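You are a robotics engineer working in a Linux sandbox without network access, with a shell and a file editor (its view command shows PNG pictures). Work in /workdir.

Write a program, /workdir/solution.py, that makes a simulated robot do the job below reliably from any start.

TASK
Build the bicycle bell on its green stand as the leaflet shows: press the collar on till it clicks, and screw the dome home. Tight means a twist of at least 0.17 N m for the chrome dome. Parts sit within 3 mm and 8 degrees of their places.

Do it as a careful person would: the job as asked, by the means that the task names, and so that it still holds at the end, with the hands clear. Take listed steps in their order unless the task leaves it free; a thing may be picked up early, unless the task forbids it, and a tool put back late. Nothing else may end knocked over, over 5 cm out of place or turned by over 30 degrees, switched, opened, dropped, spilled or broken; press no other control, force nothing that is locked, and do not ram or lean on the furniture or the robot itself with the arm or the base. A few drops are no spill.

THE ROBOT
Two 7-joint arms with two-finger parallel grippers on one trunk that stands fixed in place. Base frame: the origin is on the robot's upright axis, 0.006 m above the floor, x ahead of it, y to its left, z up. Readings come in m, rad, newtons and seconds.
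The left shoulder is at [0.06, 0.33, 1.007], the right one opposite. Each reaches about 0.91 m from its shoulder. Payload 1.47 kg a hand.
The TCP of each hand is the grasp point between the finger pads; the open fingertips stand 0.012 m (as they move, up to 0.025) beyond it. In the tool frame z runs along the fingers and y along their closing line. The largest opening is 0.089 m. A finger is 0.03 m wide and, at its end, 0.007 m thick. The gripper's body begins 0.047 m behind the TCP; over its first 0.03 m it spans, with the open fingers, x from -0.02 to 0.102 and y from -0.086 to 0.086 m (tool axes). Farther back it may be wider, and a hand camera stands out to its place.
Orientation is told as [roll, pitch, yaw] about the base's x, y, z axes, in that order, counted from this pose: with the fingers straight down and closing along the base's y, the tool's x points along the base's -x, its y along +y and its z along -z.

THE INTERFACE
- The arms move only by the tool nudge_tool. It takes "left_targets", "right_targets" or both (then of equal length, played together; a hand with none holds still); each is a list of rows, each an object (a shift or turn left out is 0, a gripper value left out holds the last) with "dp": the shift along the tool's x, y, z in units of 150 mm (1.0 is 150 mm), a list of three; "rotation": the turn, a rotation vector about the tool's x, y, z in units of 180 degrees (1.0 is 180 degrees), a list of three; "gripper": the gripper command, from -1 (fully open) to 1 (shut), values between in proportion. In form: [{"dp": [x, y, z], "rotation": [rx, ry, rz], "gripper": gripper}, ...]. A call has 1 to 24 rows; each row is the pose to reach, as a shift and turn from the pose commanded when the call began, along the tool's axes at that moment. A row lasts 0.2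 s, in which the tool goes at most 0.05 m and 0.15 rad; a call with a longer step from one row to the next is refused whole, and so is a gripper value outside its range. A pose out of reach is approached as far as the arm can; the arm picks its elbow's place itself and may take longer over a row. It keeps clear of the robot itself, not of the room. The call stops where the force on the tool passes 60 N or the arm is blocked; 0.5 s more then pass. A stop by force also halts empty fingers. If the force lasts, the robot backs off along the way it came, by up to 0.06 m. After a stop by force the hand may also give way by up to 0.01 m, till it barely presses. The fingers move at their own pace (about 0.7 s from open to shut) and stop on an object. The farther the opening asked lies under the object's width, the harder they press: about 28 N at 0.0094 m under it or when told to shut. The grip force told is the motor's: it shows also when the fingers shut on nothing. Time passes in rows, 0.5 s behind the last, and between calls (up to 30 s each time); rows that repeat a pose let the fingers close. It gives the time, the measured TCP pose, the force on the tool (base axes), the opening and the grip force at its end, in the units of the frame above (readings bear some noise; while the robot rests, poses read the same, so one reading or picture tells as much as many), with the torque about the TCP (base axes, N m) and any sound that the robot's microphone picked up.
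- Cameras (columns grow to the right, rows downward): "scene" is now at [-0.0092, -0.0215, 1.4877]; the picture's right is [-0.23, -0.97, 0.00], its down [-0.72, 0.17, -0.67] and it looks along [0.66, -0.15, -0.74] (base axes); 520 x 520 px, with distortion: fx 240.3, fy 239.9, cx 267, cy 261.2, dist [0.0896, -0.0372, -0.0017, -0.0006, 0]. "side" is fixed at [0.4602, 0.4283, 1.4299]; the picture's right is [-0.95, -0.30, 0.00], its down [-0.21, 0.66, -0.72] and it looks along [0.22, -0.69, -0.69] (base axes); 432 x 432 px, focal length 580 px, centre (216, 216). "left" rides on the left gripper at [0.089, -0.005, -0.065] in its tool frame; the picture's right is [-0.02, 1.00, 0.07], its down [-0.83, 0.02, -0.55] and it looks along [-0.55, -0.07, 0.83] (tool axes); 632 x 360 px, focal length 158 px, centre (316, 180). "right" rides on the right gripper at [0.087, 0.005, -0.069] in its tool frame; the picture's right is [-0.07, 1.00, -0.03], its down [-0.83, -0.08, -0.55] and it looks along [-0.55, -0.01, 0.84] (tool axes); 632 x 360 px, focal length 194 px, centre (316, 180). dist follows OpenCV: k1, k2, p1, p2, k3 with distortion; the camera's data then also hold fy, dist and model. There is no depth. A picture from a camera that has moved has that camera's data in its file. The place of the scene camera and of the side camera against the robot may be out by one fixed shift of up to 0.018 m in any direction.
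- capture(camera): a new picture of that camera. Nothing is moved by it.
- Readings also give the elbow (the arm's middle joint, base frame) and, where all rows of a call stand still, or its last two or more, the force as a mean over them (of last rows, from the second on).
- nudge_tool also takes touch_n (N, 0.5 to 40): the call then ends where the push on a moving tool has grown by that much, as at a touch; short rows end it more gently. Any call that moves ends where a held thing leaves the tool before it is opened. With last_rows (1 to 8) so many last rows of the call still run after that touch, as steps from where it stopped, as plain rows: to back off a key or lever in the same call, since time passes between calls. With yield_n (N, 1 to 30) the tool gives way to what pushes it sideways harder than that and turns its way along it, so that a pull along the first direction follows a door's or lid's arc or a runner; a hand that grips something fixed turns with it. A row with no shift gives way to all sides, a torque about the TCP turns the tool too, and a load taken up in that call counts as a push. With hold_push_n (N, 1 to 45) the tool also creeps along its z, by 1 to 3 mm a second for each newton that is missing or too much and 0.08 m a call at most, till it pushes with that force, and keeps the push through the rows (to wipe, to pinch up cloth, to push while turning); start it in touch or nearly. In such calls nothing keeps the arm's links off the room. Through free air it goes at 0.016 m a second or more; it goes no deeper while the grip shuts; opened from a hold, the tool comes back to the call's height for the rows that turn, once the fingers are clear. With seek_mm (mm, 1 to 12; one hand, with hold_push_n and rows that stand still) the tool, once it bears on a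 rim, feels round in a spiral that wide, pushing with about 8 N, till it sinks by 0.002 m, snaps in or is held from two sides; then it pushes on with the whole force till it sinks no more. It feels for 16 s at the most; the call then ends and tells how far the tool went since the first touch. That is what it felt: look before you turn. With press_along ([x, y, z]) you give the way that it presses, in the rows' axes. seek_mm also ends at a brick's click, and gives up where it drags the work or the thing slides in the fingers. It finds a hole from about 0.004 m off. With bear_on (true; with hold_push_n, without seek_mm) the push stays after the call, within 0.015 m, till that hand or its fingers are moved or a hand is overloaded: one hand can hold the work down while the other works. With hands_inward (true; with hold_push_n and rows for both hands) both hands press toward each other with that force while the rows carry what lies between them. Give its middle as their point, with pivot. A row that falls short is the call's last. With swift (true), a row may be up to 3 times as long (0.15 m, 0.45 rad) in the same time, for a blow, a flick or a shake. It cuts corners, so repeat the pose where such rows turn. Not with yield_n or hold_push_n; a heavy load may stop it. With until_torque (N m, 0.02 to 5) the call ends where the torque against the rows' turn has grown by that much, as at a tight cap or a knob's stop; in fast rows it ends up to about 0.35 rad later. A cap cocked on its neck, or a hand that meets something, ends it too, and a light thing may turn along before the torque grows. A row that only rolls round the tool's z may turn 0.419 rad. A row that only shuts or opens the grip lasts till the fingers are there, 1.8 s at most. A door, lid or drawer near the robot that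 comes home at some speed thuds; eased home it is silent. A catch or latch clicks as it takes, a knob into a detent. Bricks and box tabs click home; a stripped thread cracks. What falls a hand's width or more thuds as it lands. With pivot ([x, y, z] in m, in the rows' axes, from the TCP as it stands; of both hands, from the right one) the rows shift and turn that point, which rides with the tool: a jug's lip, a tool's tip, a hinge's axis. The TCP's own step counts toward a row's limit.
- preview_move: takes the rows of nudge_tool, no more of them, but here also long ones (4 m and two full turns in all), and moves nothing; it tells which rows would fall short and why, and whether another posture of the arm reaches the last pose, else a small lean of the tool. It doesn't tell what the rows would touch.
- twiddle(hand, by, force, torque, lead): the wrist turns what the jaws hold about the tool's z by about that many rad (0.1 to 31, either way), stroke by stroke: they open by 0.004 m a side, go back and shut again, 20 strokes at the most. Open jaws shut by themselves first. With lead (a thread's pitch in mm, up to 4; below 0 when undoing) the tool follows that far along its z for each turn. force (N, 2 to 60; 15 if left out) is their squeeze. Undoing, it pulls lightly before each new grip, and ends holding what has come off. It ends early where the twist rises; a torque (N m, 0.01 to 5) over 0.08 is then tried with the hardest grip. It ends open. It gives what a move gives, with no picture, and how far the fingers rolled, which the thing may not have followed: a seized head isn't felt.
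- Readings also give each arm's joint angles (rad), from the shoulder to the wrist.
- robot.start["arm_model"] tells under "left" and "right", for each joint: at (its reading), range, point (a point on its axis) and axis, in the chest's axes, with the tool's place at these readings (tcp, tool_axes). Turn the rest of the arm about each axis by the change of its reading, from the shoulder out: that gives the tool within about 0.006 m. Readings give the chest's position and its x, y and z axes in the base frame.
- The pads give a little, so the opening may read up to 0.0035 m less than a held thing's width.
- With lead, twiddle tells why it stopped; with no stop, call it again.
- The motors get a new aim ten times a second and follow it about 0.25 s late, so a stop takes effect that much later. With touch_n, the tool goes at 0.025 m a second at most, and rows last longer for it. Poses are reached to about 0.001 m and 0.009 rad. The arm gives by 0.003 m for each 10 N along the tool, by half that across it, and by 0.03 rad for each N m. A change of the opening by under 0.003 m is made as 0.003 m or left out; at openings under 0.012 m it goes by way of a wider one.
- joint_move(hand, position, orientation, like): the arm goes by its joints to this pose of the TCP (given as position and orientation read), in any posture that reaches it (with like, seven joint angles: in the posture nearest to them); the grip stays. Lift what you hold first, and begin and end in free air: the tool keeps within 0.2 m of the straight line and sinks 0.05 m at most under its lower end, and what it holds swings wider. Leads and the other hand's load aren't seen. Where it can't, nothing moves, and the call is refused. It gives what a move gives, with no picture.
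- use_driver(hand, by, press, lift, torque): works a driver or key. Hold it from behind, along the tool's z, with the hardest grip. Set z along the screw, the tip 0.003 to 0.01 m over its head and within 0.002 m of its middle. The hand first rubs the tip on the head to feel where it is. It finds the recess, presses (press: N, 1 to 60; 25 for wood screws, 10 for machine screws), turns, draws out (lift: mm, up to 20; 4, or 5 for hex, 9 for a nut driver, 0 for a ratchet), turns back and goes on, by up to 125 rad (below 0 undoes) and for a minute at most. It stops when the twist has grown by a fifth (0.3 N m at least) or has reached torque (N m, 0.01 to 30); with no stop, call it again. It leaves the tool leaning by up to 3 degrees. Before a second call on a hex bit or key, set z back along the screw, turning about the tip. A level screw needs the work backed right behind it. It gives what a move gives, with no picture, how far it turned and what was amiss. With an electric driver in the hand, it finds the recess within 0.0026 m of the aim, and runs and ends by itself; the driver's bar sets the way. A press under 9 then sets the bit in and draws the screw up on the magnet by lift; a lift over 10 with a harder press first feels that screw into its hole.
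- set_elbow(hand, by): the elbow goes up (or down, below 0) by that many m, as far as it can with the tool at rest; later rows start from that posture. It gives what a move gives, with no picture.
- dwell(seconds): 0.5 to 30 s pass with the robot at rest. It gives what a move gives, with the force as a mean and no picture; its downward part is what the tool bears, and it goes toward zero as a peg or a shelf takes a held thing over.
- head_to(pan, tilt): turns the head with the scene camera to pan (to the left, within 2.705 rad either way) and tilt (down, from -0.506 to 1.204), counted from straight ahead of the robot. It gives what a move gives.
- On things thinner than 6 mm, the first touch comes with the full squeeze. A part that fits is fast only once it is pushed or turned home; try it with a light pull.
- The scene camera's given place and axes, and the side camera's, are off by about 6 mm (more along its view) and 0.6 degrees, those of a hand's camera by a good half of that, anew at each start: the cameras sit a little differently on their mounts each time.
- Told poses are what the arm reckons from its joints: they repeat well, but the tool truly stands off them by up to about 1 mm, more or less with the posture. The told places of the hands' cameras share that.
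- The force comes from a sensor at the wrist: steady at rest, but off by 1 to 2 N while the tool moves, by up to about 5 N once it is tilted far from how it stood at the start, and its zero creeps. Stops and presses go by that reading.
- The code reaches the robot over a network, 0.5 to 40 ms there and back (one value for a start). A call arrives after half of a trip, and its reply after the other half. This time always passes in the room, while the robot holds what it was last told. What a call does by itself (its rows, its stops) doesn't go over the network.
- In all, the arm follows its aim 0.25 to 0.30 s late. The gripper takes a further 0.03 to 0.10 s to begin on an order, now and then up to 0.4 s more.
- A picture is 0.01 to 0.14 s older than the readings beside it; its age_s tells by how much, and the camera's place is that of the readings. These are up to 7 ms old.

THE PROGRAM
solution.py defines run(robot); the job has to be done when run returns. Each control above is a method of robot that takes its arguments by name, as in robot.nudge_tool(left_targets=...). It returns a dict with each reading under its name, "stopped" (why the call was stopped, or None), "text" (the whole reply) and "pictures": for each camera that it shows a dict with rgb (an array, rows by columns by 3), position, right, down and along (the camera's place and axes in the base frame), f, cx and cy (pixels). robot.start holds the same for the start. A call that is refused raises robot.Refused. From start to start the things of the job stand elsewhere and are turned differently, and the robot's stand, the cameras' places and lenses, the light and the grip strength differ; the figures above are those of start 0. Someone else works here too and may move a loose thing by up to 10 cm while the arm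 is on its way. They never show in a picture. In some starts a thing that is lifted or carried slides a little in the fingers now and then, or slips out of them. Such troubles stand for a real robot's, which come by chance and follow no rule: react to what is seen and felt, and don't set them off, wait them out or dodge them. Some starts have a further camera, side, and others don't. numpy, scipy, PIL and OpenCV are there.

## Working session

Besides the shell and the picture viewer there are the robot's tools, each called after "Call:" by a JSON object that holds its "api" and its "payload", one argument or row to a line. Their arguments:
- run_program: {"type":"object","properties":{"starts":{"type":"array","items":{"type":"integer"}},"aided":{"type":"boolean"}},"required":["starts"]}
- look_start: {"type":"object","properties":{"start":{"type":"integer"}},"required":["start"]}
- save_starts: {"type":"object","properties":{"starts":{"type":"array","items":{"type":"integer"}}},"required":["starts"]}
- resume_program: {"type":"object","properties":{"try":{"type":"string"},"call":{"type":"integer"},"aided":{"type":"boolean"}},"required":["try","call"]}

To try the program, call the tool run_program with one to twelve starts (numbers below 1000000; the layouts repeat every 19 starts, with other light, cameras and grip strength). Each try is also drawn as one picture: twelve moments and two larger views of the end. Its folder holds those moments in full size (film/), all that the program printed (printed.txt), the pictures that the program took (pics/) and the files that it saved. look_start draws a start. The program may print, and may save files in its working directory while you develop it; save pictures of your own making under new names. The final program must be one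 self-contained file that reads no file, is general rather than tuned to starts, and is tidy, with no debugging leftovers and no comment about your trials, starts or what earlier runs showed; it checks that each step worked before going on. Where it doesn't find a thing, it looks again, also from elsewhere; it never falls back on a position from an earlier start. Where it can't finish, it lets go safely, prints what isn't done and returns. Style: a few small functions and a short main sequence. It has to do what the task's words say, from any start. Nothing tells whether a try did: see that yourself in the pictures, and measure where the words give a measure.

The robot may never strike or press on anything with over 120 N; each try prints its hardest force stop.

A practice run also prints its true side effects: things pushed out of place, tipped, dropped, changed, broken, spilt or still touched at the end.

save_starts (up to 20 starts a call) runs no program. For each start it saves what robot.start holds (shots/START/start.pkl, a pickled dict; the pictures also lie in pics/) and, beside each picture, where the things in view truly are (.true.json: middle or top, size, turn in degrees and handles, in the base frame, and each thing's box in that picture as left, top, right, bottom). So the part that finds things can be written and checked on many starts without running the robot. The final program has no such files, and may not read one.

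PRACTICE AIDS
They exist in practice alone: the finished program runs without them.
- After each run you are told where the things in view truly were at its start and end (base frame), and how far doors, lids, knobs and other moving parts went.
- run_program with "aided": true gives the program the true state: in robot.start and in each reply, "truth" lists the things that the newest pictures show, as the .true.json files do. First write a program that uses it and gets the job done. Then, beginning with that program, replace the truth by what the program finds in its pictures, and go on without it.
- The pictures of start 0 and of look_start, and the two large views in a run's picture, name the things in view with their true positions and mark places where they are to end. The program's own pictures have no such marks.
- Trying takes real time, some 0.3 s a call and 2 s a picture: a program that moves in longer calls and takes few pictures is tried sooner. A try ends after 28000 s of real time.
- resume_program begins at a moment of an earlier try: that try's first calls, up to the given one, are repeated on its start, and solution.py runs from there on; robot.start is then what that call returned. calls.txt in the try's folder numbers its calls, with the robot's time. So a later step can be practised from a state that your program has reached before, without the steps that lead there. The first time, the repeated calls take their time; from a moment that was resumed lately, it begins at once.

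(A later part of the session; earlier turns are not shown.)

Call:
{"api": "run_program", "payload": {
  "starts": [147,149,151,152,156,157,159,167,173,172]
}}

```text
start 147: the program ran to its end; ended at 1480 s after 747 calls; force stops 0; side effects: none; picture: runs/079_start147/film.png
truly, at the start (base frame, m): thumb lever middle [0.687, 0.083, 0.756], turned -114.0 degrees; lever spring middle [0.673, -0.049, 0.755], turned 4.0 degrees; cog middle [0.593, -0.043, 0.755], turned -177.0 degrees; spinner middle [0.659, 0.019, 0.756], turned 46.0 degrees; striker ring middle [0.576, -0.225, 0.755], turned 82.0 degrees; striker ring middle [0.573, -0.279, 0.755], turned 70.0 degrees; collar middle [0.656, -0.23, 0.755], turned -94.0 degrees; chrome dome middle [0.563, -0.378, 0.754], turned 15.0 degrees; black lock nut middle [0.571, 0.169, 0.752], turned -94.0 degrees; lock washer middle [0.564, 0.225, 0.753], turned -94.0 degrees; bell base middle [0.629, -0.137, 0.792], turned -94.0 degrees; hub cone middle [0.632, 0.165, 0.754], turned -94.0 degrees; bicycle bell board middle [0.625, -0.137, 0.745], turned -94.0 degrees; snap ring middle [0.627, 0.241, 0.753], turned -94.0 degrees
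truly, at the end (base frame, m): thumb lever middle [0.604, -0.126, 0.822], turned -95.0 degrees; lever spring middle [0.608, -0.134, 0.818], turned -55.0 degrees; cog middle [0.626, -0.153, 0.816], turned 173.0 degrees; spinner middle [0.627, -0.138, 0.822], turned 83.0 degrees; striker ring middle [0.625, -0.156, 0.828], turned 79.0 degrees; striker ring middle [0.629, -0.121, 0.828], turned 66.0 degrees; collar middle [0.627, -0.138, 0.831], turned -93.0 degrees; chrome dome middle [0.627, -0.138, 0.831], turned 166.0 degrees; black lock nut middle [0.571, 0.169, 0.752], turned -94.0 degrees; hub cone middle [0.632, 0.165, 0.754], turned -94.0 degrees; snap ring middle [0.627, 0.241, 0.753], turned -94.0 degrees; hub sprocket middle [0.615, 0.334, 0.753], turned -94.0 degrees; driver middle [0.705, 0.17, 0.755], turned -94.0 degrees; ball cage middle [0.714, 0.253, 0.754], turned -94.0 degrees; ball ring middle [0.716, 0.34, 0.75], turned -94.0 degrees; axle stand middle [0.691, 0.444, 0.807], turned -94.0 degrees
Trouble: the stand cannot be measured
The bell is built.

start 149: the program ran to its end; ended at 1545 s after 751 calls; force stops 0; side effects: none; picture: runs/079_start149/film.png
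truly, at the start (base frame, m): thumb lever middle [0.606, -0.085, 0.748], turned -52.0 degrees; lever spring middle [0.741, -0.024, 0.758], turned -90.0 degrees; cog middle [0.665, -0.024, 0.758], turned 90.0 degrees; spinner middle [0.729, 0.108, 0.758], turned 110.0 degrees; striker ring middle [0.659, -0.197, 0.757], turned -81.0 degrees; striker ring middle [0.659, -0.247, 0.757], turned 99.0 degrees; collar middle [0.735, -0.197, 0.757], turned -90.0 degrees; chrome dome middle [0.655, -0.33, 0.759], turned 1.0 degrees; black lock nut middle [0.629, 0.197, 0.756], turned -90.0 degrees; lock washer middle [0.619, 0.252, 0.757], turned -90.0 degrees; hub cone middle [0.689, 0.197, 0.757], turned -90.0 degrees; snap ring middle [0.679, 0.271, 0.756], turned -90.0 degrees; hub sprocket middle [0.662, 0.361, 0.756], turned -90.0 degrees; driver middle [0.76, 0.206, 0.758], turned -90.0 degrees; bell base middle [0.704, -0.11, 0.792], turned -90.0 degrees
truly, at the end (base frame, m): thumb lever middle [0.682, -0.102, 0.821], turned -85.0 degrees; lever spring middle [0.688, -0.109, 0.816], turned 9.0 degrees; cog middle [0.705, -0.125, 0.815], turned 88.0 degrees; spinner middle [0.705, -0.111, 0.821], turned 91.0 degrees; striker ring middle [0.706, -0.127, 0.826], turned -80.0 degrees; striker ring middle [0.705, -0.093, 0.826], turned 68.0 degrees; collar middle [0.705, -0.111, 0.829], turned -54.0 degrees; chrome dome middle [0.705, -0.111, 0.829], turned -102.0 degrees; lock washer middle [0.619, 0.252, 0.757], turned -90.0 degrees; black lock nut middle [0.629, 0.197, 0.756], turned -90.0 degrees; hub cone middle [0.689, 0.197, 0.757], turned -90.0 degrees; snap ring middle [0.679, 0.271, 0.756], turned -90.0 degrees; hub sprocket middle [0.662, 0.361,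 0.756], turned -90.0 degrees; driver middle [0.76, 0.206, 0.758], turned -90.0 degrees; ball cage middle [0.763, 0.288, 0.757], turned -90.0 degrees; ball ring middle [0.761, 0.373, 0.753], turned -90.0 degrees
The bell is built.

start 151: the program ran to its end; ended at 1429 s after 705 calls; force stops 0; side effects: none; picture: runs/079_start151/film.png
truly, at the start (base frame, m): thumb lever middle [0.642, 0.073, 0.77], turned -108.0 degrees; lever spring middle [0.713, -0.048, 0.77], turned 57.0 degrees; cog middle [0.641, -0.042, 0.77], turned 92.0 degrees; spinner middle [0.564, 0.091, 0.758], turned -119.0 degrees; striker ring middle [0.622, -0.205, 0.77], turned 78.0 degrees; striker ring middle [0.618, -0.253, 0.77], turned -92.0 degrees; chrome dome middle [0.675, -0.393, 0.759], turned 3.0 degrees
truly, at the end (base frame, m): thumb lever middle [0.649, -0.119, 0.83], turned -101.0 degrees; lever spring middle [0.651, -0.126, 0.826], turned 50.0 degrees; cog middle [0.666, -0.144, 0.825], turned 83.0 degrees; spinner middle [0.669, -0.131, 0.83], turned -100.0 degrees; striker ring middle [0.671, -0.116, 0.835], turned 27.0 degrees; striker ring middle [0.665, -0.147, 0.835], turned -125.0 degrees; chrome dome middle [0.669, -0.131, 0.838], turned -98.0 degrees; lock washer middle [0.596, 0.238, 0.769], turned -91.0 degrees; black lock nut middle [0.605, 0.184, 0.768], turned -91.0 degrees; hub cone middle [0.663, 0.183, 0.77], turned -91.0 degrees; snap ring middle [0.655, 0.255, 0.769], turned -91.0 degrees; hub sprocket middle [0.64, 0.343, 0.769], turned -91.0 degrees; driver middle [0.733, 0.191, 0.771], turned -91.0 degrees; ball cage middle [0.737, 0.27, 0.77], turned -91.0 degrees; ball ring middle [0.736, 0.353, 0.766],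 turned -91.0 degrees; axle stand middle [0.708, 0.451, 0.821], turned -91.0 degrees
The bell is built.

start 152: the program ran to its end; ended at 1341 s after 659 calls; force stops 0; side effects: none; picture: runs/079_start152/film.png
truly, at the start (base frame, m): thumb lever middle [0.591, -0.018, 0.758], turned 111.0 degrees; lever spring middle [0.734, -0.034, 0.758], turned -95.0 degrees; cog middle [0.654, -0.027, 0.758], turned 144.0 degrees; spinner middle [0.64, 0.067, 0.758], turned -164.0 degrees; striker ring middle [0.632, -0.208, 0.758], turned -77.0 degrees; striker ring middle [0.627, -0.261, 0.758], turned 83.0 degrees; chrome dome middle [0.56, -0.324, 0.755], turned -153.0 degrees; black lock nut middle [0.641, 0.195, 0.754], turned -95.0 degrees; lock washer middle [0.637, 0.25, 0.755], turned -95.0 degrees; bell base middle [0.687, -0.121, 0.795], turned -95.0 degrees
truly, at the end (base frame, m): thumb lever middle [0.667, -0.111, 0.825], turned -95.0 degrees; lever spring middle [0.67, -0.12, 0.82], turned -112.0 degrees; cog middle [0.688, -0.138, 0.819], turned 148.0 degrees; spinner middle [0.69, -0.123, 0.824], turned -94.0 degrees; striker ring middle [0.689, -0.141, 0.83], turned -75.0 degrees; striker ring middle [0.691, -0.105, 0.83], turned 85.0 degrees; chrome dome middle [0.689, -0.123, 0.833], turned -18.0 degrees; black lock nut middle [0.641, 0.195, 0.754], turned -95.0 degrees; lock washer middle [0.637, 0.25, 0.755], turned -95.0 degrees; hub cone middle [0.7, 0.19, 0.756], turned -95.0 degrees; snap ring middle [0.697, 0.264, 0.755], turned -95.0 degrees; hub sprocket middle [0.688, 0.354, 0.755], turned -95.0 degrees; driver middle [0.771, 0.193, 0.757], turned -95.0 degrees; ball ring middle [0.786, 0.356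, 0.752], turned -95.0 degrees; axle stand middle [0.765, 0.458, 0.807], turned -95.0 degrees; hub gear board middle [0.736, 0.457, 0.747], turned -95.0 degrees
The bell is built.

start 156: the program ran to its end; ended at 1605 s after 768 calls; force stops 0; side effects: none; picture: runs/079_start156/film.png
truly, at the start (base frame, m): thumb lever middle [0.7, 0.312, 0.759], turned 133.0 degrees; lever spring middle [0.73, 0.189, 0.759], turned 99.0 degrees; cog middle [0.651, 0.171, 0.759], turned 166.0 degrees; spinner middle [0.636, 0.074, 0.759], turned 175.0 degrees; striker ring middle [0.687, -0.009, 0.759], turned 112.0 degrees; striker ring middle [0.699, -0.061, 0.759], turned -68.0 degrees; collar middle [0.766, 0.009, 0.758], turned -77.0 degrees; chrome dome middle [0.69, -0.134, 0.76], turned 172.0 degrees; black lock nut middle [0.571, 0.385, 0.754], turned -77.0 degrees; lock washer middle [0.55, 0.434, 0.755], turned -77.0 degrees; hub cone middle [0.627, 0.398, 0.756], turned -77.0 degrees; snap ring middle [0.602, 0.465, 0.755], turned -77.0 degrees; driver middle [0.692, 0.422, 0.757], turned -77.0 degrees; hub sprocket middle [0.566, 0.546, 0.755], turned -77.0 degrees; bell base middle [0.712, 0.091, 0.796], turned -77.0 degrees; ball cage middle [0.677, 0.499, 0.749], turned -77.0 degrees
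truly, at the end (base frame, m): thumb lever middle [0.686, 0.095, 0.826], turned -79.0 degrees; lever spring middle [0.692, 0.088, 0.821], turned 82.0 degrees; cog middle [0.715, 0.076, 0.82], turned 159.0 degrees; spinner middle [0.712, 0.09, 0.825], turned 101.0 degrees; striker ring middle [0.709, 0.109, 0.832], turned 49.0 degrees; striker ring middle [0.715, 0.073, 0.832], turned 36.0 degrees; collar middle [0.712, 0.09, 0.834], turned -39.0 degrees; chrome dome middle [0.712, 0.09, 0.834], turned -65.0 degrees; black lock nut middle [0.571, 0.385, 0.754], turned -77.0 degrees; lock washer middle [0.55, 0.434, 0.755], turned -77.0 degrees; hub cone middle [0.627, 0.398, 0.756], turned -77.0 degrees; snap ring middle [0.602, 0.465, 0.755], turned -77.0 degrees; hub sprocket middle [0.566, 0.546, 0.755], turned -77.0 degrees; driver middle [0.692, 0.422, 0.757], turned -77.0 degrees; ball cage middle [0.677, 0.499, 0.749], turned -77.0 degrees; ball ring middle [0.656, 0.578, 0.752], turned -77.0 degrees
The bell is built.

start 157: the program ran to its end; ended at 1322 s after 661 calls; force stops 0; side effects: none; picture: runs/079_start157/film.png
truly, at the start (base frame, m): thumb lever middle [0.702, 0.069, 0.767], turned -14.0 degrees; lever spring middle [0.705, -0.089, 0.772], turned 179.0 degrees; cog middle [0.63, -0.074, 0.772], turned 148.0 degrees; spinner middle [0.737, 0.021, 0.773], turned 38.0 degrees; striker ring middle [0.591, -0.244, 0.772], turned -89.0 degrees; striker ring middle [0.58, -0.295, 0.772], turned 84.0 degrees; collar middle [0.666, -0.26, 0.772], turned -101.0 degrees; chrome dome middle [0.618, -0.388, 0.773], turned -42.0 degrees; black lock nut middle [0.635, 0.142, 0.771], turned -101.0 degrees; bell base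 middle [0.652, -0.168, 0.808], turned -101.0 degrees; lock washer middle [0.636, 0.199, 0.772], turned -101.0 degrees; bicycle bell board middle [0.648, -0.167, 0.762], turned -101.0 degrees
truly, at the end (base frame, m): thumb lever middle [0.633, -0.155, 0.837], turned -103.0 degrees; lever spring middle [0.636, -0.163, 0.832], turned 177.0 degrees; cog middle [0.65, -0.183, 0.831], turned 128.0 degrees; spinner middle [0.653, -0.17, 0.836], turned 78.0 degrees; striker ring middle [0.656, -0.153, 0.842], turned -89.0 degrees; striker ring middle [0.65, -0.188, 0.842], turned 82.0 degrees; collar middle [0.653, -0.17, 0.844], turned -101.0 degrees; chrome dome middle [0.653, -0.17, 0.845], turned 158.0 degrees; black lock nut middle [0.635, 0.142, 0.771], turned -101.0 degrees; hub cone middle [0.695, 0.13, 0.772], turned -101.0 degrees; snap ring middle [0.7, 0.207, 0.771], turned -101.0 degrees; hub sprocket middle [0.701, 0.301, 0.771], turned -101.0 degrees; driver middle [0.769, 0.125, 0.773], turned -101.0 degrees; ball cage middle [0.788, 0.207, 0.772], turned -101.0 degrees; ball ring middle [0.802, 0.293, 0.768], turned -101.0 degrees; axle stand middle [0.791, 0.4, 0.826], turned -101.0 degrees
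The bell is built.

start 159: the program ran to its end; ended at 1897 s after 915 calls; force stops 0; side effects: none; picture: runs/079_start159/film.png
truly, at the start (base frame, m): thumb lever middle [0.784, -0.075, 0.764], turned -145.0 degrees; lever spring middle [0.743, -0.162, 0.758], turned -24.0 degrees; cog middle [0.683, -0.138, 0.764], turned -1.0 degrees; spinner middle [0.706, -0.099, 0.764], turned -132.0 degrees; striker ring middle [0.65, -0.294, 0.764], turned -114.0 degrees; striker ring middle [0.642, -0.341, 0.764], turned 91.0 degrees; collar middle [0.695, -0.297, 0.758], turned -35.0 degrees; chrome dome middle [0.717, -0.488, 0.753], turned -21.0 degrees; black lock nut middle [0.687, 0.087, 0.763], turned -100.0 degrees; hub cone middle [0.745, 0.076, 0.764], turned -100.0 degrees; snap ring middle [0.749, 0.15, 0.764], turned -100.0 degrees; hub sprocket middle [0.747, 0.239, 0.763], turned -100.0 degrees; driver middle [0.816, 0.073, 0.765], turned -100.0 degrees
truly, at the end (base frame, m): thumb lever middle [0.688, -0.224, 0.822], turned -87.0 degrees; lever spring middle [0.693, -0.231, 0.818], turned -146.0 degrees; cog middle [0.711, -0.244, 0.817], turned 11.0 degrees; spinner middle [0.71, -0.231, 0.822], turned -86.0 degrees; striker ring middle [0.709, -0.216, 0.827], turned -100.0 degrees; striker ring middle [0.712, -0.247, 0.827], turned 93.0 degrees; collar middle [0.709, -0.231, 0.829], turned -14.0 degrees; chrome dome middle [0.717, -0.488, 0.753], turned -21.0 degrees; snap ring middle [0.749, 0.15, 0.764], turned -100.0 degrees; hub sprocket middle [0.747, 0.239, 0.763], turned -100.0 degrees; driver middle [0.816, 0.073, 0.765], turned -100.0 degrees; ball ring middle [0.844, 0.233, 0.761], turned -100.0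 degrees; axle stand middle [0.832, 0.335, 0.815], turned -100.0 degrees; hub gear board middle [0.803, 0.337, 0.755], turned -100.0 degrees
Trouble: the collar went down without a click, as it does when it is upside down
Trouble: the collar is caught
Trouble: the collar is caught
Trouble: the collar is caught
Trouble: the collar is caught
Trouble: the collar is caught
Trouble: the collar is caught
Trouble: the collar is caught
Trouble: the collar is caught
Trouble: the collar is caught
Trouble: the collar is caught
Trouble: the collar is caught
Trouble: the collar is caught
Trouble: the ring is no longer where it was
Trouble: the ring is no longer where it was
Not done: ring, collar, dome

start 167: the program ran to its end; ended at 1257 s after 638 calls; force stops 0; side effects: none; picture: runs/079_start167/film.png
truly, at the start (base frame, m): thumb lever middle [0.61, -0.115, 0.758], turned 144.0 degrees; lever spring middle [0.748, -0.07, 0.757], turned -94.0 degrees; cog middle [0.669, -0.064, 0.757], turned 84.0 degrees; spinner middle [0.693, -0.303, 0.757], turned 100.0 degrees; striker ring middle [0.65, -0.242, 0.757], turned 100.0 degrees; striker ring middle [0.647, -0.295, 0.757], turned -84.0 degrees; collar middle [0.729, -0.248, 0.757], turned -94.0 degrees; chrome dome middle [0.723, -0.374, 0.758], turned -88.0 degrees; black lock nut middle [0.651, 0.157, 0.754], turned -94.0 degrees; bell base middle [0.703, -0.156, 0.793], turned -94.0 degrees; lock washer middle [0.646, 0.213, 0.755], turned -94.0 degrees
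truly, at the end (base frame, m): thumb lever middle [0.682, -0.144, 0.823], turned -93.0 degrees; lever spring middle [0.685, -0.152, 0.818], turned -111.0 degrees; cog middle [0.704, -0.171, 0.817], turned 83.0 degrees; spinner middle [0.705, -0.156, 0.823], turned 86.0 degrees; striker ring middle [0.704, -0.173, 0.829], turned 101.0 degrees; striker ring middle [0.705, -0.138, 0.829], turned -84.0 degrees; collar middle [0.705, -0.156, 0.831], turned -94.0 degrees; chrome dome middle [0.705, -0.156, 0.831], turned 79.0 degrees; lock washer middle [0.646, 0.213, 0.755], turned -94.0 degrees; black lock nut middle [0.651, 0.157, 0.754], turned -94.0 degrees; hub cone middle [0.711, 0.153, 0.755], turned -94.0 degrees; snap ring middle [0.707, 0.227, 0.755], turned -94.0 degrees; hub sprocket middle [0.696, 0.318, 0.754], turned -94.0 degrees; driver middle [0.783, 0.157, 0.756], turned -94.0 degrees; ball cage middle [0.792, 0.237, 0.756], turned -94.0 degrees; ball ring middle [0.795, 0.322, 0.752], turned -94.0 degrees
The bell is built.

start 173: the program ran to its end; ended at 2062 s after 1035 calls; force stops 0; side effects: none; picture: runs/079_start173/film.png
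truly, at the start (base frame, m): thumb lever middle [0.611, 0.049, 0.759], turned -175.0 degrees; cog middle [0.613, -0.117, 0.77], turned -116.0 degrees; spinner middle [0.704, -0.037, 0.77], turned -151.0 degrees; striker ring middle [0.586, -0.273, 0.77], turned -84.0 degrees; striker ring middle [0.579, -0.319, 0.77], turned 96.0 degrees; chrome dome middle [0.687, -0.366, 0.771], turned -40.0 degrees; black lock nut middle [0.609, 0.119, 0.77], turned -96.0 degrees; lock washer middle [0.605, 0.174, 0.771], turned -96.0 degrees; bell base middle [0.637, -0.201, 0.802], turned -98.0 degrees; hub cone middle [0.669, 0.113, 0.771], turned -96.0 degrees; bicycle bell board middle [0.634, -0.2, 0.761], turned -98.0 degrees; snap ring middle [0.666, 0.188, 0.771], turned -96.0 degrees
truly, at the end (base frame, m): thumb lever middle [0.615, -0.193, 0.828], turned -98.0 degrees; cog middle [0.632, -0.217, 0.823], turned -134.0 degrees; spinner middle [0.634, -0.205, 0.828], turned -100.0 degrees; striker ring middle [0.636, -0.19, 0.833], turned -117.0 degrees; striker ring middle [0.631, -0.22, 0.833], turned 98.0 degrees; chrome dome middle [0.634, -0.205, 0.836], turned -8.0 degrees; lock washer middle [0.605, 0.174, 0.771], turned -96.0 degrees; black lock nut middle [0.609, 0.119, 0.77], turned -96.0 degrees; hub cone middle [0.669, 0.113, 0.771], turned -96.0 degrees; snap ring middle [0.666, 0.188, 0.771], turned -96.0 degrees; hub sprocket middle [0.658, 0.278, 0.77], turned -96.0 degrees; driver middle [0.74, 0.116, 0.772], turned -96.0 degrees; ball cage middle [0.751, 0.196, 0.764], turned -96.0 degrees; ball ring middle [0.757, 0.28, 0.768], turned -96.0 degrees; axle stand middle [0.736, 0.382, 0.823], turned -96.0 degrees; hub gear board middle [0.707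, 0.381, 0.762], turned -96.0 degrees
Trouble: the stand is not where it was
Trouble: the stand is not where it was
Trouble: the stand is not where it was
Trouble: the stand is not where it was
Trouble: the stand is not where it was
Trouble: the stand is not where it was
Trouble: the stand is not where it was
Trouble: the stand is not where it was
Trouble: the stand is not where it was
Trouble: the stand is not where it was
Trouble: the stand is not where it was
Trouble: the stand is not where it was
Trouble: the jaws closed to 26 mm on a part of 42 mm
Trouble: the spinner is caught
Trouble: the spinner is caught
Trouble: the spinner is caught
The bell is built.

start 172: the program ran to its end; ended at 1818 s after 914 calls; force stops 0; side effects: none; picture: runs/079_start172/film.png
truly, at the start (base frame, m): thumb lever middle [0.592, 0.035, 0.761], turned -60.0 degrees; lever spring middle [0.752, 0.052, 0.758], turned 93.0 degrees; cog middle [0.664, 0.061, 0.764], turned 42.0 degrees; spinner middle [0.579, -0.052, 0.752], turned -103.0 degrees; striker ring middle [0.649, -0.106, 0.764], turned -99.0 degrees; striker ring middle [0.646, -0.155, 0.764], turned -94.0 degrees; collar middle [0.724, -0.132, 0.758], turned 100.0 degrees; chrome dome middle [0.675, -0.269, 0.759], turned 89.0 degrees; bell base middle [0.697, -0.024, 0.798], turned -93.0 degrees; bicycle bell board middle [0.694, -0.024, 0.754], turned -93.0 degrees
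truly, at the end (base frame, m): thumb lever middle [0.677, -0.015, 0.826], turned -92.0 degrees; lever spring middle [0.681, -0.023, 0.821], turned 77.0 degrees; cog middle [0.699, -0.038, 0.82], turned -50.0 degrees; spinner middle [0.699, -0.025, 0.825], turned -95.0 degrees; striker ring middle [0.699, -0.008, 0.831], turned -99.0 degrees; striker ring middle [0.697, -0.041, 0.831], turned -95.0 degrees; collar middle [0.699, -0.025, 0.833], turned 89.0 degrees; chrome dome middle [0.699, -0.025, 0.834], turned -106.0 degrees; black lock nut middle [0.643, 0.298, 0.762], turned -93.0 degrees; lock washer middle [0.637, 0.351, 0.763], turned -93.0 degrees; hub cone middle [0.701, 0.294, 0.763], turned -93.0 degrees; snap ring middle [0.696, 0.366, 0.763], turned -93.0 degrees; hub sprocket middle [0.684, 0.453, 0.762], turned -93.0 degrees; driver middle [0.77, 0.3, 0.764], turned -93.0 degrees; ball cage middle [0.777, 0.377, 0.756], turned -93.0 degrees; ball ring middle [0.779, 0.459, 0.76], turned -93.0 degrees
Trouble: the spring slipped out of the fingers
Trouble: the jaws closed to 0 mm on a part of 17 mm
Trouble: the spinner slipped out of the fingers
The bell is built.
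```

```bash
cd /workdir; ls src; wc -l src/*
```

```text
a_geom.py
b_kit.py
c_vision.py
d_hand.py
e_bench.py
f_find.py
g_grasp.py
h_build.py
  161 src/a_geom.py
  160 src/b_kit.py
  123 src/c_vision.py
  182 src/d_hand.py
  214 src/e_bench.py
  383 src/f_find.py
  312 src/g_grasp.py
  415 src/h_build.py
 1950 total
```

View /workdir/runs/079_start159/film.png

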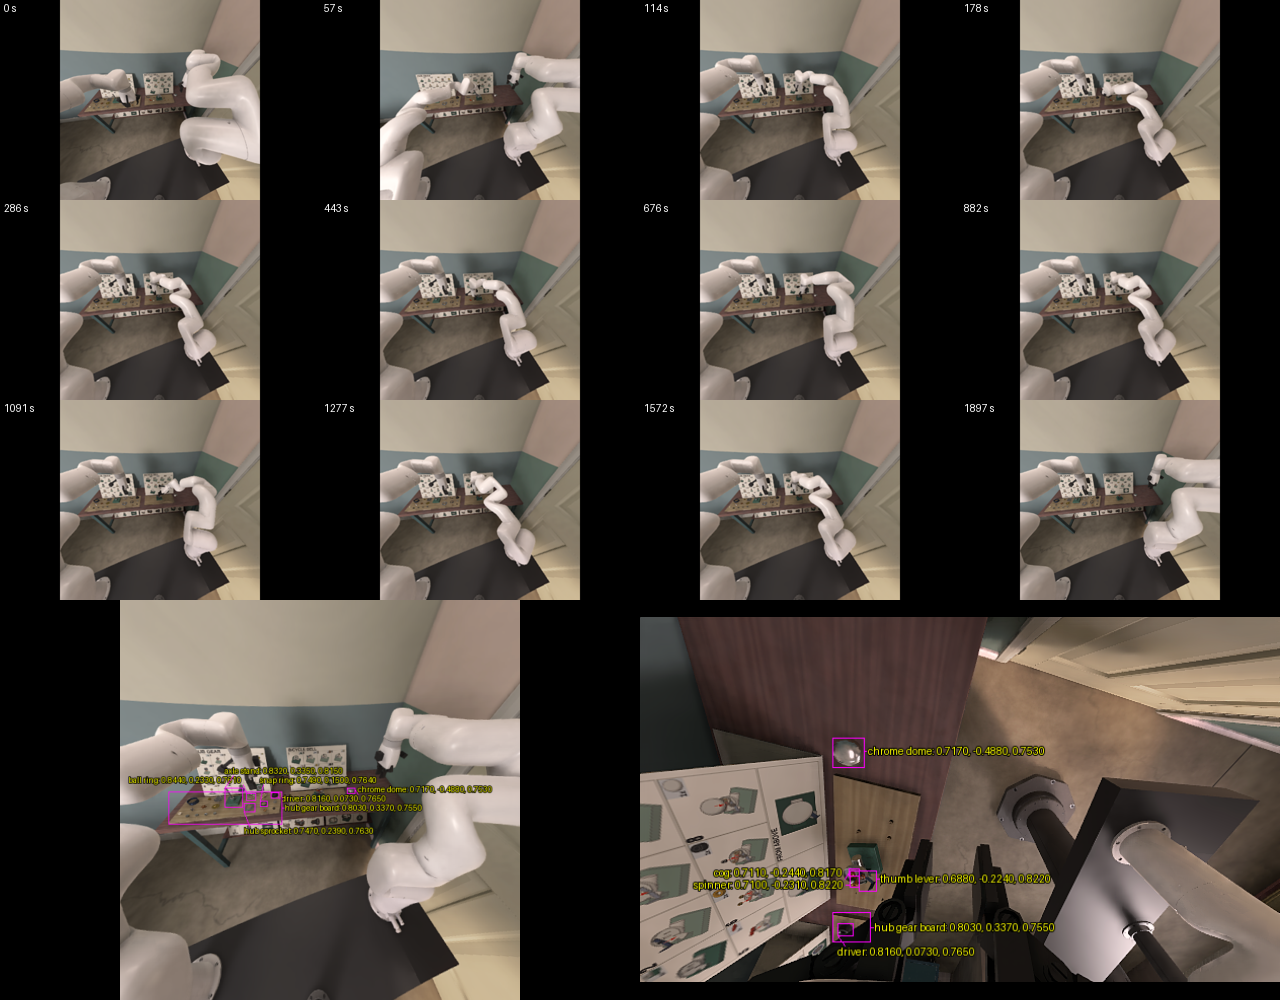

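```bash
cd /workdir && cat src/h_build.py
```

```text
# ---------------------------------------------------------------- handling the parts

TIGHT, HOME, SHORT_STROKE = 0.2, 0.3, 24 * DEG


def grasp(bench, part, plan):
    """Closes the jaws on the part, after a last look from just over it."""
    hand = plan.hand
    bench.set_jaws(hand, plan.opening)
    bench.move(hand, above(plan.pick, 30))
    views, screens = [hand.look()], bench.things(part)[1:]
    pose = fit_pose(views, part.shape, part.pose, [2, 2, 0.01, 0.001, 0.001, 3], screens=screens)
    gone = match(views, part, pose, screens) < 0.15 or norm(at(pose) - at(part.pose)) > 2 + 0.05 * plan.width
    say(' hover', match(views, part, pose, screens), in_sight(views, part, pose, screens), at(pose) - at(part.pose))  #dev
    if gone and in_sight(views, part, pose, screens):
        raise Trouble(f"the {part.name} is no longer where it was")
    part.failed_picks.append(plan.pick)
    if hand.lower(plan.pick, (16, 10, 6, 3, 0)) > 2:
        say(' stopped', at(hand.pose) - at(plan.pick), hand.force, hand.free_force, hand.wrist(plan.pick), hand.reply[hand.side + "_joint angles"])  #dev
        raise Trouble(f"the fingers did not get down to the {part.name}")
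    hand.close_on(plan.width)


def lift(part, plan):
    """Lifts the part, and feels on the way that nothing heavy comes along."""
    hand = plan.hand
    hand.load, hand.width, hand.grip = part, plan.width, inv(hand.pose) @ plan.pick @ plan.grip
    hand.grip[1, 3] = plan.grip[1, 3]
    part.pose = hand.pose @ hand.grip
    part.failed_picks.pop()
    start = hand.pose
    for height in (3, 7):
        if not hand.feel(above(start, height), 9) or hand.force[2] < hand.free_force[2] - 1.8:
            say(' caught', hand.force, hand.free_force)  #dev
            hand.play(hand.line(hand.pose, start, 1) + [start] * 2)
            hand.unload().failed_picks.append(plan.pick)
            raise Trouble(f"the {part.name} is caught")
        say(' lifted', hand.opening, hand.force - hand.free_force)  #dev
    hand.glide(above(start, 30), step=6)


def let_go(hand, spare=RELEASE):
    if hand.load:
        hand.unload()
    hand.set_jaws(hand.opening + spare)
    hand.glide(above(hand.pose, 25), step=6)


def set_down(bench, hand, put):
    bench.move(hand, above(put, 15))
    hand.lower(put, (6, 2, -0.5))
    say(' set down', at(hand.pose - put)[2], hand.force)  #dev
    let_go(hand, RELEASE + 3)


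def put_away(bench, hand):
    """Sets a held part down on a free place of the board, the way up that it lay; with no way there, right below."""
    with contextlib.suppress(Trouble):
        track_stand(bench, bench.inspect(apply(bench.pose, RIM * UP), 170, 2))
    if not hand.load:
        return
    pick = hand.load.pose @ inv(hand.grip)
    tilt = np.arctan2(pick[2, 0], -pick[2, 2])
    puts = resting_puts(bench, hand, hand.load, hand.grip, hand.width, tilt, *resting_places(bench, hand.load))
    for put in itertools.chain(itertools.islice(puts, 3), [pick]):
        if bench.route(hand, above(put, 15)):
            set_down(bench, hand, put)
            return
    hand.feel(shift(z=at(bench.pose)[2] - at(hand.pose)[2]) @ hand.pose)
    let_go(hand)


def turn_over(bench, giver):
    """Passes the dome, held by its open side, to the other hand, which sets it down upright."""
    dome, taker, back = giver.load, bench.other(giver), shift(z=-70)
    give, take = choose_meeting(bench, giver, back)
    bench.move(giver, give)
    take = giver.pose @ inv(give) @ take
    taker.set_jaws(giver.width + 14)
    bench.travel(taker, take @ back)
    if not all(taker.feel(take @ shift(z=-short), 6) for short in (30, 10, 0)):
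        raise Trouble("the second hand did not get at the dome")
    taker.close_on(giver.width)
    taker.load, taker.width, taker.grip = dome, giver.width, inv(taker.pose) @ giver.pose @ giver.grip
    giver.load, dome.pose = None, dome.pose @ dome.flip
    giver.set_jaws(OPEN)
    giver.glide(give @ back, step=10)
    put_away(bench, taker)


def push_clear(bench, part):
    """Pushes a part that no grip gets at to a place with more room."""
    hand, start, end = choose_push(bench, part)
    say('push', part.name, hand.side, at(inv(bench.pose) @ end) - at(inv(bench.pose) @ start), lean(start @ DOWN) / DEG)  #dev
    bench.set_jaws(hand, 0)
    bench.move(hand, start @ shift(z=-60))
    hand.glide(start @ shift(z=-20))
    if all(hand.feel(start @ shift(z=-back)) for back in (12, 6, 3, 0)):
        hand.feel(end)
        part.pose, part.failed_picks = shift(*at(hand.pose) - at(start) - 3 * unit(at(end) - at(start))) @ part.pose, []
    hand.glide(hand.pose @ shift(z=-60), step=6)


def check_grip(hand, view):
    """Sees how the part sits between the pads, where it may have slid."""
    def rated(slide, weight):
        def place(change):
            return [view.tool @ about(fingertip(hand.opening) * UP, nudge(slide + change)) @ hand.grip]

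        spread = [0.5, 0.3, 0.5, 0.5, 2, 0.5] if weight == 1 else [1, 0.5, 1.5, 0.5, 6, 0.5]
        pose = place(fit([(view, hand.load.shape, ())], place, spread, (4, 3, 2, 2)))[0]
        return weight * view.agreement(hand.load.shape, pose), pose

    found = [rated(np.zeros(6), 1)] + [rated(np.array([d / 2, 0, d, 0, 0, 0]), 0.75) for d in (-4, -2, 0, 2, 4)]
    say(' in hand', np.array([one[0] for one in found]), at(inv(view.tool) @ max(found, key=lambda one: one[0])[1]) - at(hand.grip))  #dev
    hand.grip = inv(view.tool) @ max(found, key=lambda one: one[0])[1]
    say('  held', check(hand.load, hand.pose @ hand.grip))  #dev


def insert(bench, hand, put):
    """Lines the held part up with its pin and slides it down; feels for the pin if it does not go."""
    part = hand.load
    bench.move(hand, bench.clear_over(hand, above(put, part.entry + 8)))
    hand.play(hand.line(hand.pose, above(put, part.entry + 5), 4), touch_n=4)
    view = hand.look()
    if track_stand(bench, [view]) > 3:
        raise Trouble("the stand has been moved")
    check_grip(hand, view)
    goal = shift(*at(bench.seat(part)) - at(put @ hand.grip)) @ put
    stages = (part.entry + 3, part.entry + 1, *np.arange(part.entry - 3, part.slack + 1, -5), part.slack - 1)
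    hand.lower(goal, stages)
    if part.name == "dome":
        say(' touched', at(hand.pose) - at(goal), hand.force)  #dev
        hand.play([shift(*offset) @ hand.pose for offset in circle(0.8, 0, sides=12)] + [hand.pose] * 3,
                  hold_push_n=4, press_along=hand.down())
    if at(hand.pose)[2] - at(goal)[2] > PROUD:
        say(' blocked', at(hand.pose) - at(goal), hand.force)  #dev
        hand.play([hand.pose] * 3, hold_push_n=6, seek_mm=4, press_along=hand.down())
    say(' lowered', at(hand.pose) - at(goal), hand.force)  #dev
    if at(hand.pose)[2] - at(goal)[2] > PROUD:
        raise Trouble(f"the {part.name} does not go down its pin")
    let_go(hand)


def swivel(hand, put):
    """Turns a part that is held on its pin."""
    hand.play(hand.line(hand.pose, put, 1) + [put] * 2, touch_n=6)
    let_go(hand)


# ---------------------------------------------------------------- the collar and the dome

def tool_at_seat(bench, part):
    """The hand that best gets at the part on its seat, the width it holds and its pose there."""
    for _, hand, width, _, put in fitting_grips(bench, part):
        return hand, width, put
    raise Trouble(f"no hand gets at the {part.name}")


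def press_collar(bench, collar):
    """Settles the fingertips on the collar, on both sides of the post, and clicks it home with one firm push."""
    (hand, _, goal), opening = tool_at_seat(bench, collar), 5.2 * bench.size + 2.6
    goal[:3, 3] = apply(bench.seat(collar), (0, 0, COLLAR * bench.size)) - fingertip(opening) * goal[:3, 2]
    bench.set_jaws(hand, opening)
    bench.move(hand, above(goal, 20))
    height = hand.lower(goal, (14, 10, 7, 4, -2))
    say(' touch', height, hand.opening, lean(goal @ DOWN) / DEG)  #dev
    for force in (5, 10, 45):
        hand.press(force, yield_n=2)
        if "snap" in hand.reply.get("heard", ""):
            collar.loose, collar.captive = False, True
            break
    say(' pressed', force, collar.loose, at(hand.pose) - at(goal), hand.opening, hand.force)  #dev
    hand.press(1, yield_n=1.5)
    let_go(hand, 8)
    review(bench, collar, [hand])
    if collar.loose and height < 1:
        collar.pose = collar.pose @ collar.flip
        raise Trouble("the collar went down without a click, as it does when it is upside down")


def centred(hand, pose, middle):
    """The pose shifted to the middle (tool frame) of the fixed thing in the jaws, as far as they feel it."""
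    across = unit(hand.pose[:3, 1] * (1, 1, 0))
    return shift(*across * (across @ (apply(hand.relief() @ hand.pose, middle) - apply(pose, middle)))) @ pose


def turns_freely(hand, start, middle, angle):
    """Turns the held dome on by this angle, unless the twist rises."""
    return hand.play([about(apply(start, middle), turn(z=-step)) @ start for step in np.linspace(0, angle, 14)[1:]],
                     until_torque=0.06)


def run_down(hand, dome, start, width, middle):
    """Turns the dome stroke by stroke until it bears. The hand keeps to its middle, or the stand would walk."""
    hand.tare()
    for _ in range(24):
        hand.close_on(width)
        start = centred(hand, start, middle)
        if turns_freely(hand, shift(z=-1.2) @ start, middle, STROKE):
            dome.turned += STROKE
        elif not turns_freely(hand, hand.pose, middle, 10 * DEG):
            say(" stroke end", hand.force - hand.free_force, hand.torque[2] * 1000, heading(hand.pose @ inv(start)) / DEG)  #dev
            return
        say(" stroke", at(hand.pose) - at(start), hand.force - hand.free_force, hand.torque[2] * 1000, heading(hand.pose @ inv(start)) / DEG, at(start)[:2])  #dev
        start = centred(hand, start, middle)
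        hand.set_jaws(width + 8)
        hand.glide(above(start, 1.5))
        hand.feel(start)
    raise Trouble("the dome does not draw down")


def bearing_poses(bench, hand, turner):
    """The poses at which shut fingers bear on the stand's foot, those farthest from the turning hand first."""
    sweep = [(hand_shape(round(turner.opening)), about(at(bench.pose), turn(z=-angle)) @ turner.pose)
             for angle in np.linspace(0, SHORT_STROKE, 3)]
    outward, choices = np.arctan2(*(at(bench.pose) - hand.shoulder)[1::-1]), []
    slants = box(range(-45, 46, 15), range(56, 75, 6), (100, 120, 240, 260)) * DEG
    for x, (swing, tilt, roll) in itertools.product((-32, 0, 32), slants):
        tool = turn(z=outward + swing) @ turn(y=-tilt) @ turn(z=roll) @ DOWN
        corner = min(apply(tool, box((-15, 15), (-7, 7), (fingertip(0),))), key=lambda point: point[2])
        pose = shift(*apply(bench.pose, bench.size * np.array([x, -26, FOOT])) - corner) @ tool
        if (hand.reaches(pose, 10) and gap(hand_shape(0), pose, bench.things()[:2]) > 10
                and gap(hand_shape(0), shift(z=4) @ pose, bench.things()[2:]) > 2):
            choices.append((-gap(hand_shape(0), pose, sweep, 60), pose))
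    say(' bearing', [round(-choice[0]) for choice in by_cost(choices)[:4]])  #dev
    return [pose for _, pose in by_cost(choices)]


@contextlib.contextmanager
def holding_stand(bench, hand, turner):
    """Has the free hand hold the stand down, which would else turn with the dome."""
    hand.set_jaws(0)
    for pose in bearing_poses(bench, hand, turner)[:12]:
        over = shift(z=4) @ pose
        route = bench.route(hand, over @ shift(z=-90))
        if route and hand.can_follow(*route, over, pose):
            break
    else:
        raise Trouble("no hand gets at the stand's foot")
    hand.glide(*route, over @ shift(z=-30))
    hand.tare()
    try:
        if not hand.feel(over, 6) or hand.feel(shift(z=-6) @ pose):
            raise Trouble("the fingers did not come to bear on the stand's foot")
        hand.bear_down(22)
        say(' bears', DEV['truth'].get('bell base', [{}])[0].get('yaw'), at(hand.pose) - at(pose), hand.force, hand.opening, turn_of(inv(pose) @ hand.pose) / DEG)  #dev
        yield
    finally:
        hand.press(1)
        say(' eased', at(hand.pose) - at(pose), hand.force, hand.opening, turn_of(inv(pose) @ hand.pose) / DEG)  #dev
        hand.glide(shift(z=5) @ hand.pose)
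        say(' up', at(hand.pose) - at(pose), hand.force)  #dev
        hand.glide(route[-1], step=10)
        hand.glide(*route[::-1], hand.home)


def tighten(hand, width, axis):
    """Twists the dome on by ever smaller steps; tells whether it has come to its stop, or gone on tight for long."""
    start, tight_turn = hand.pose, 0
    for _ in range(3):
        slack, twist, turned, done = hand.twist(axis), 0, 0, False
        hand.close_on(width)
        while not done and turned < SHORT_STROKE:
            step = np.interp(twist, (0, HOME), (1, 0.4)) * DEG
            hand.play([about(axis, turn(z=-step * share)) @ hand.pose for share in (0.5, 1, 1)])
            twist, turned = hand.twist(axis) - slack, turned + step
            tight_turn += step * (twist > TIGHT)
            done = twist > HOME or tight_turn > 18 * DEG
            say(' twist', twist * 1000, hand.force, heading(hand.pose @ inv(start)) / DEG, np.array(hand.reply[('left', 'right')[hand.side == 'left'] + '_force']), 1000 * np.array(hand.reply[('left', 'right')[hand.side == 'left'] + '_position']))  #dev
        hand.set_jaws(width + 8)
        if done:
            return True
        hand.glide(start)
    return False


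def straddle(bench, dome):
    """Brings open jaws down about the dome on the bell. Gives the hand, the width to hold and the pose aimed at."""
    hand, width, start = tool_at_seat(bench, dome)
    bench.set_jaws(hand, width + 10)
    bench.move(hand, above(start, 25))
    if hand.lower(start, (12, 4, 0)) > 2:
        raise Trouble("the fingers did not get down to the dome")
    return hand, width, start


def screw_dome(bench, dome):
    hand, width, start = straddle(bench, dome)
    run_down(hand, dome, start, width, apply(inv(start) @ bench.seat(dome), dome.shape.middle))
    let_go(hand, 8)
    if dome.turned < 2 * np.pi:
        raise Trouble("the dome bears too soon")
    dome.captive = True
    review(bench, dome, [hand])


def tighten_dome(bench, dome):
    hand, width, _ = straddle(bench, dome)
    with holding_stand(bench, bench.other(hand), hand):
        dome.loose = not tighten(hand, width, at(bench.pose))
    let_go(hand, 0)
    review(bench, dome, [hand])


# ---------------------------------------------------------------- the job

def carry_out(bench, part, plan):
    grasp(bench, part, plan)
    if plan.fits and bench.on_pin(part, 2):
        swivel(plan.hand, plan.put)
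        return
    lift(part, plan)
    if plan.fits:
        insert(bench, plan.hand, plan.put)
    elif part.name == "dome" and lean(part.pose) > np.pi / 2:
        turn_over(bench, plan.hand)
    else:
        set_down(bench, plan.hand, plan.put)


def make_room(bench, part):
    """Frees a part that no grip gets at. If it is in the bell, the last part comes off again, unless that is fast."""
    mounted = [other for other in bench.parts if bench.on_pin(other)]
    if not (mounted and bench.astray(part)) or mounted[-1].captive:
        push_clear(bench, part)
        return
    mounted[-1].fitted = False
    bench.ground = Ground(bench)
    if not (plan := choose_plan(bench, mounted[-1])):
        raise Trouble(f"the {mounted[-1].name} cannot be taken off")
    carry_out(bench, mounted[-1], plan)


def put_on(bench, part):
    """Brings the part onto its pin, or to where it lies better for the next go."""
    locate(bench, part)
    if bench.on_pin(part) if part.loose else bench.seated(part):
        return
    if not (plan := choose_plan(bench, part)):
        make_room(bench, part)
        return
    carry_out(bench, part, plan)
    if plan.fits:
        review(bench, part, [plan.hand])


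def fit_part(bench, part):
    """One go at a part: it either ends fitted or is a step nearer to that."""
    if part.captive:
        review(bench, part)
    else:
        put_on(bench, part)
        if part.loose and bench.on_pin(part):
            {"collar": press_collar, "dome": screw_dome}[part.name](bench, part)
    if part.loose and part.captive and bench.on_pin(part):
        tighten_dome(bench, part)
    if part.lost:
        raise Trouble(f"the {part.name} is not on its pin")
    part.fitted = bench.seated(part) and not part.loose


def next_part(bench):
    """The part whose turn it is, unless another one has fallen into the bell."""
    return min((part for part in bench.parts if not part.fitted), key=lambda part: not bench.astray(part), default=None)


def unfold_arms(bench, order):
    for hand in bench.hands[::order]:
        hand.unfold()


def clear_hands(bench):
    """Lets go safely, backs off and takes both hands home."""
    for hand in bench.hands:
        hand.rest()
        if not hand.load and hand.opening > 1 and hand.reply[hand.side + "_gripper_force"] > 5:
            hand.set_jaws(hand.opening + RELEASE)
        if bench.room(hand, hand.pose) < CLEAR:
            hand.play(hand.line(hand.pose, above(hand.pose, 30), 4), touch_n=10)
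        if hand.load:
            put_away(bench, hand)
    for hand in bench.hands:
        if not attempt(Bench.travel, bench, hand, hand.home) and at(hand.pose)[2] < at(hand.home)[2] - 100:
            hand.glide(hand.raised(hand.pose, at(hand.home)[2] - 80))
        hand.unfold()


def attempt(step, bench, *arguments):
    """Runs a step, and tells whether it went without trouble."""
    try:
        step(bench, *arguments)
    except (Trouble, bench.robot.Refused) as trouble:
        print("Trouble:", trouble)
        return False
    return True


def build(bench):
    while (part := next_part(bench)) and part.goes < 16:
        part.goes += 1
        if not attempt(fit_part, bench, part) or any(hand.wound_up() for hand in bench.hands):
            any(attempt(clear_hands, bench) for _ in range(3))


def run(robot):
    bench = Bench(robot)
    any(attempt(unfold_arms, bench, order) for order in (1, -1))
    if any(attempt(measure_kit, bench) for _ in range(3)):
        build(bench)
    any(attempt(clear_hands, bench) for _ in range(3))
    missing = [part.name for part in bench.parts if not part.fitted]
    print("Not done: " + ", ".join(missing) if missing else "The bell is built.")
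```

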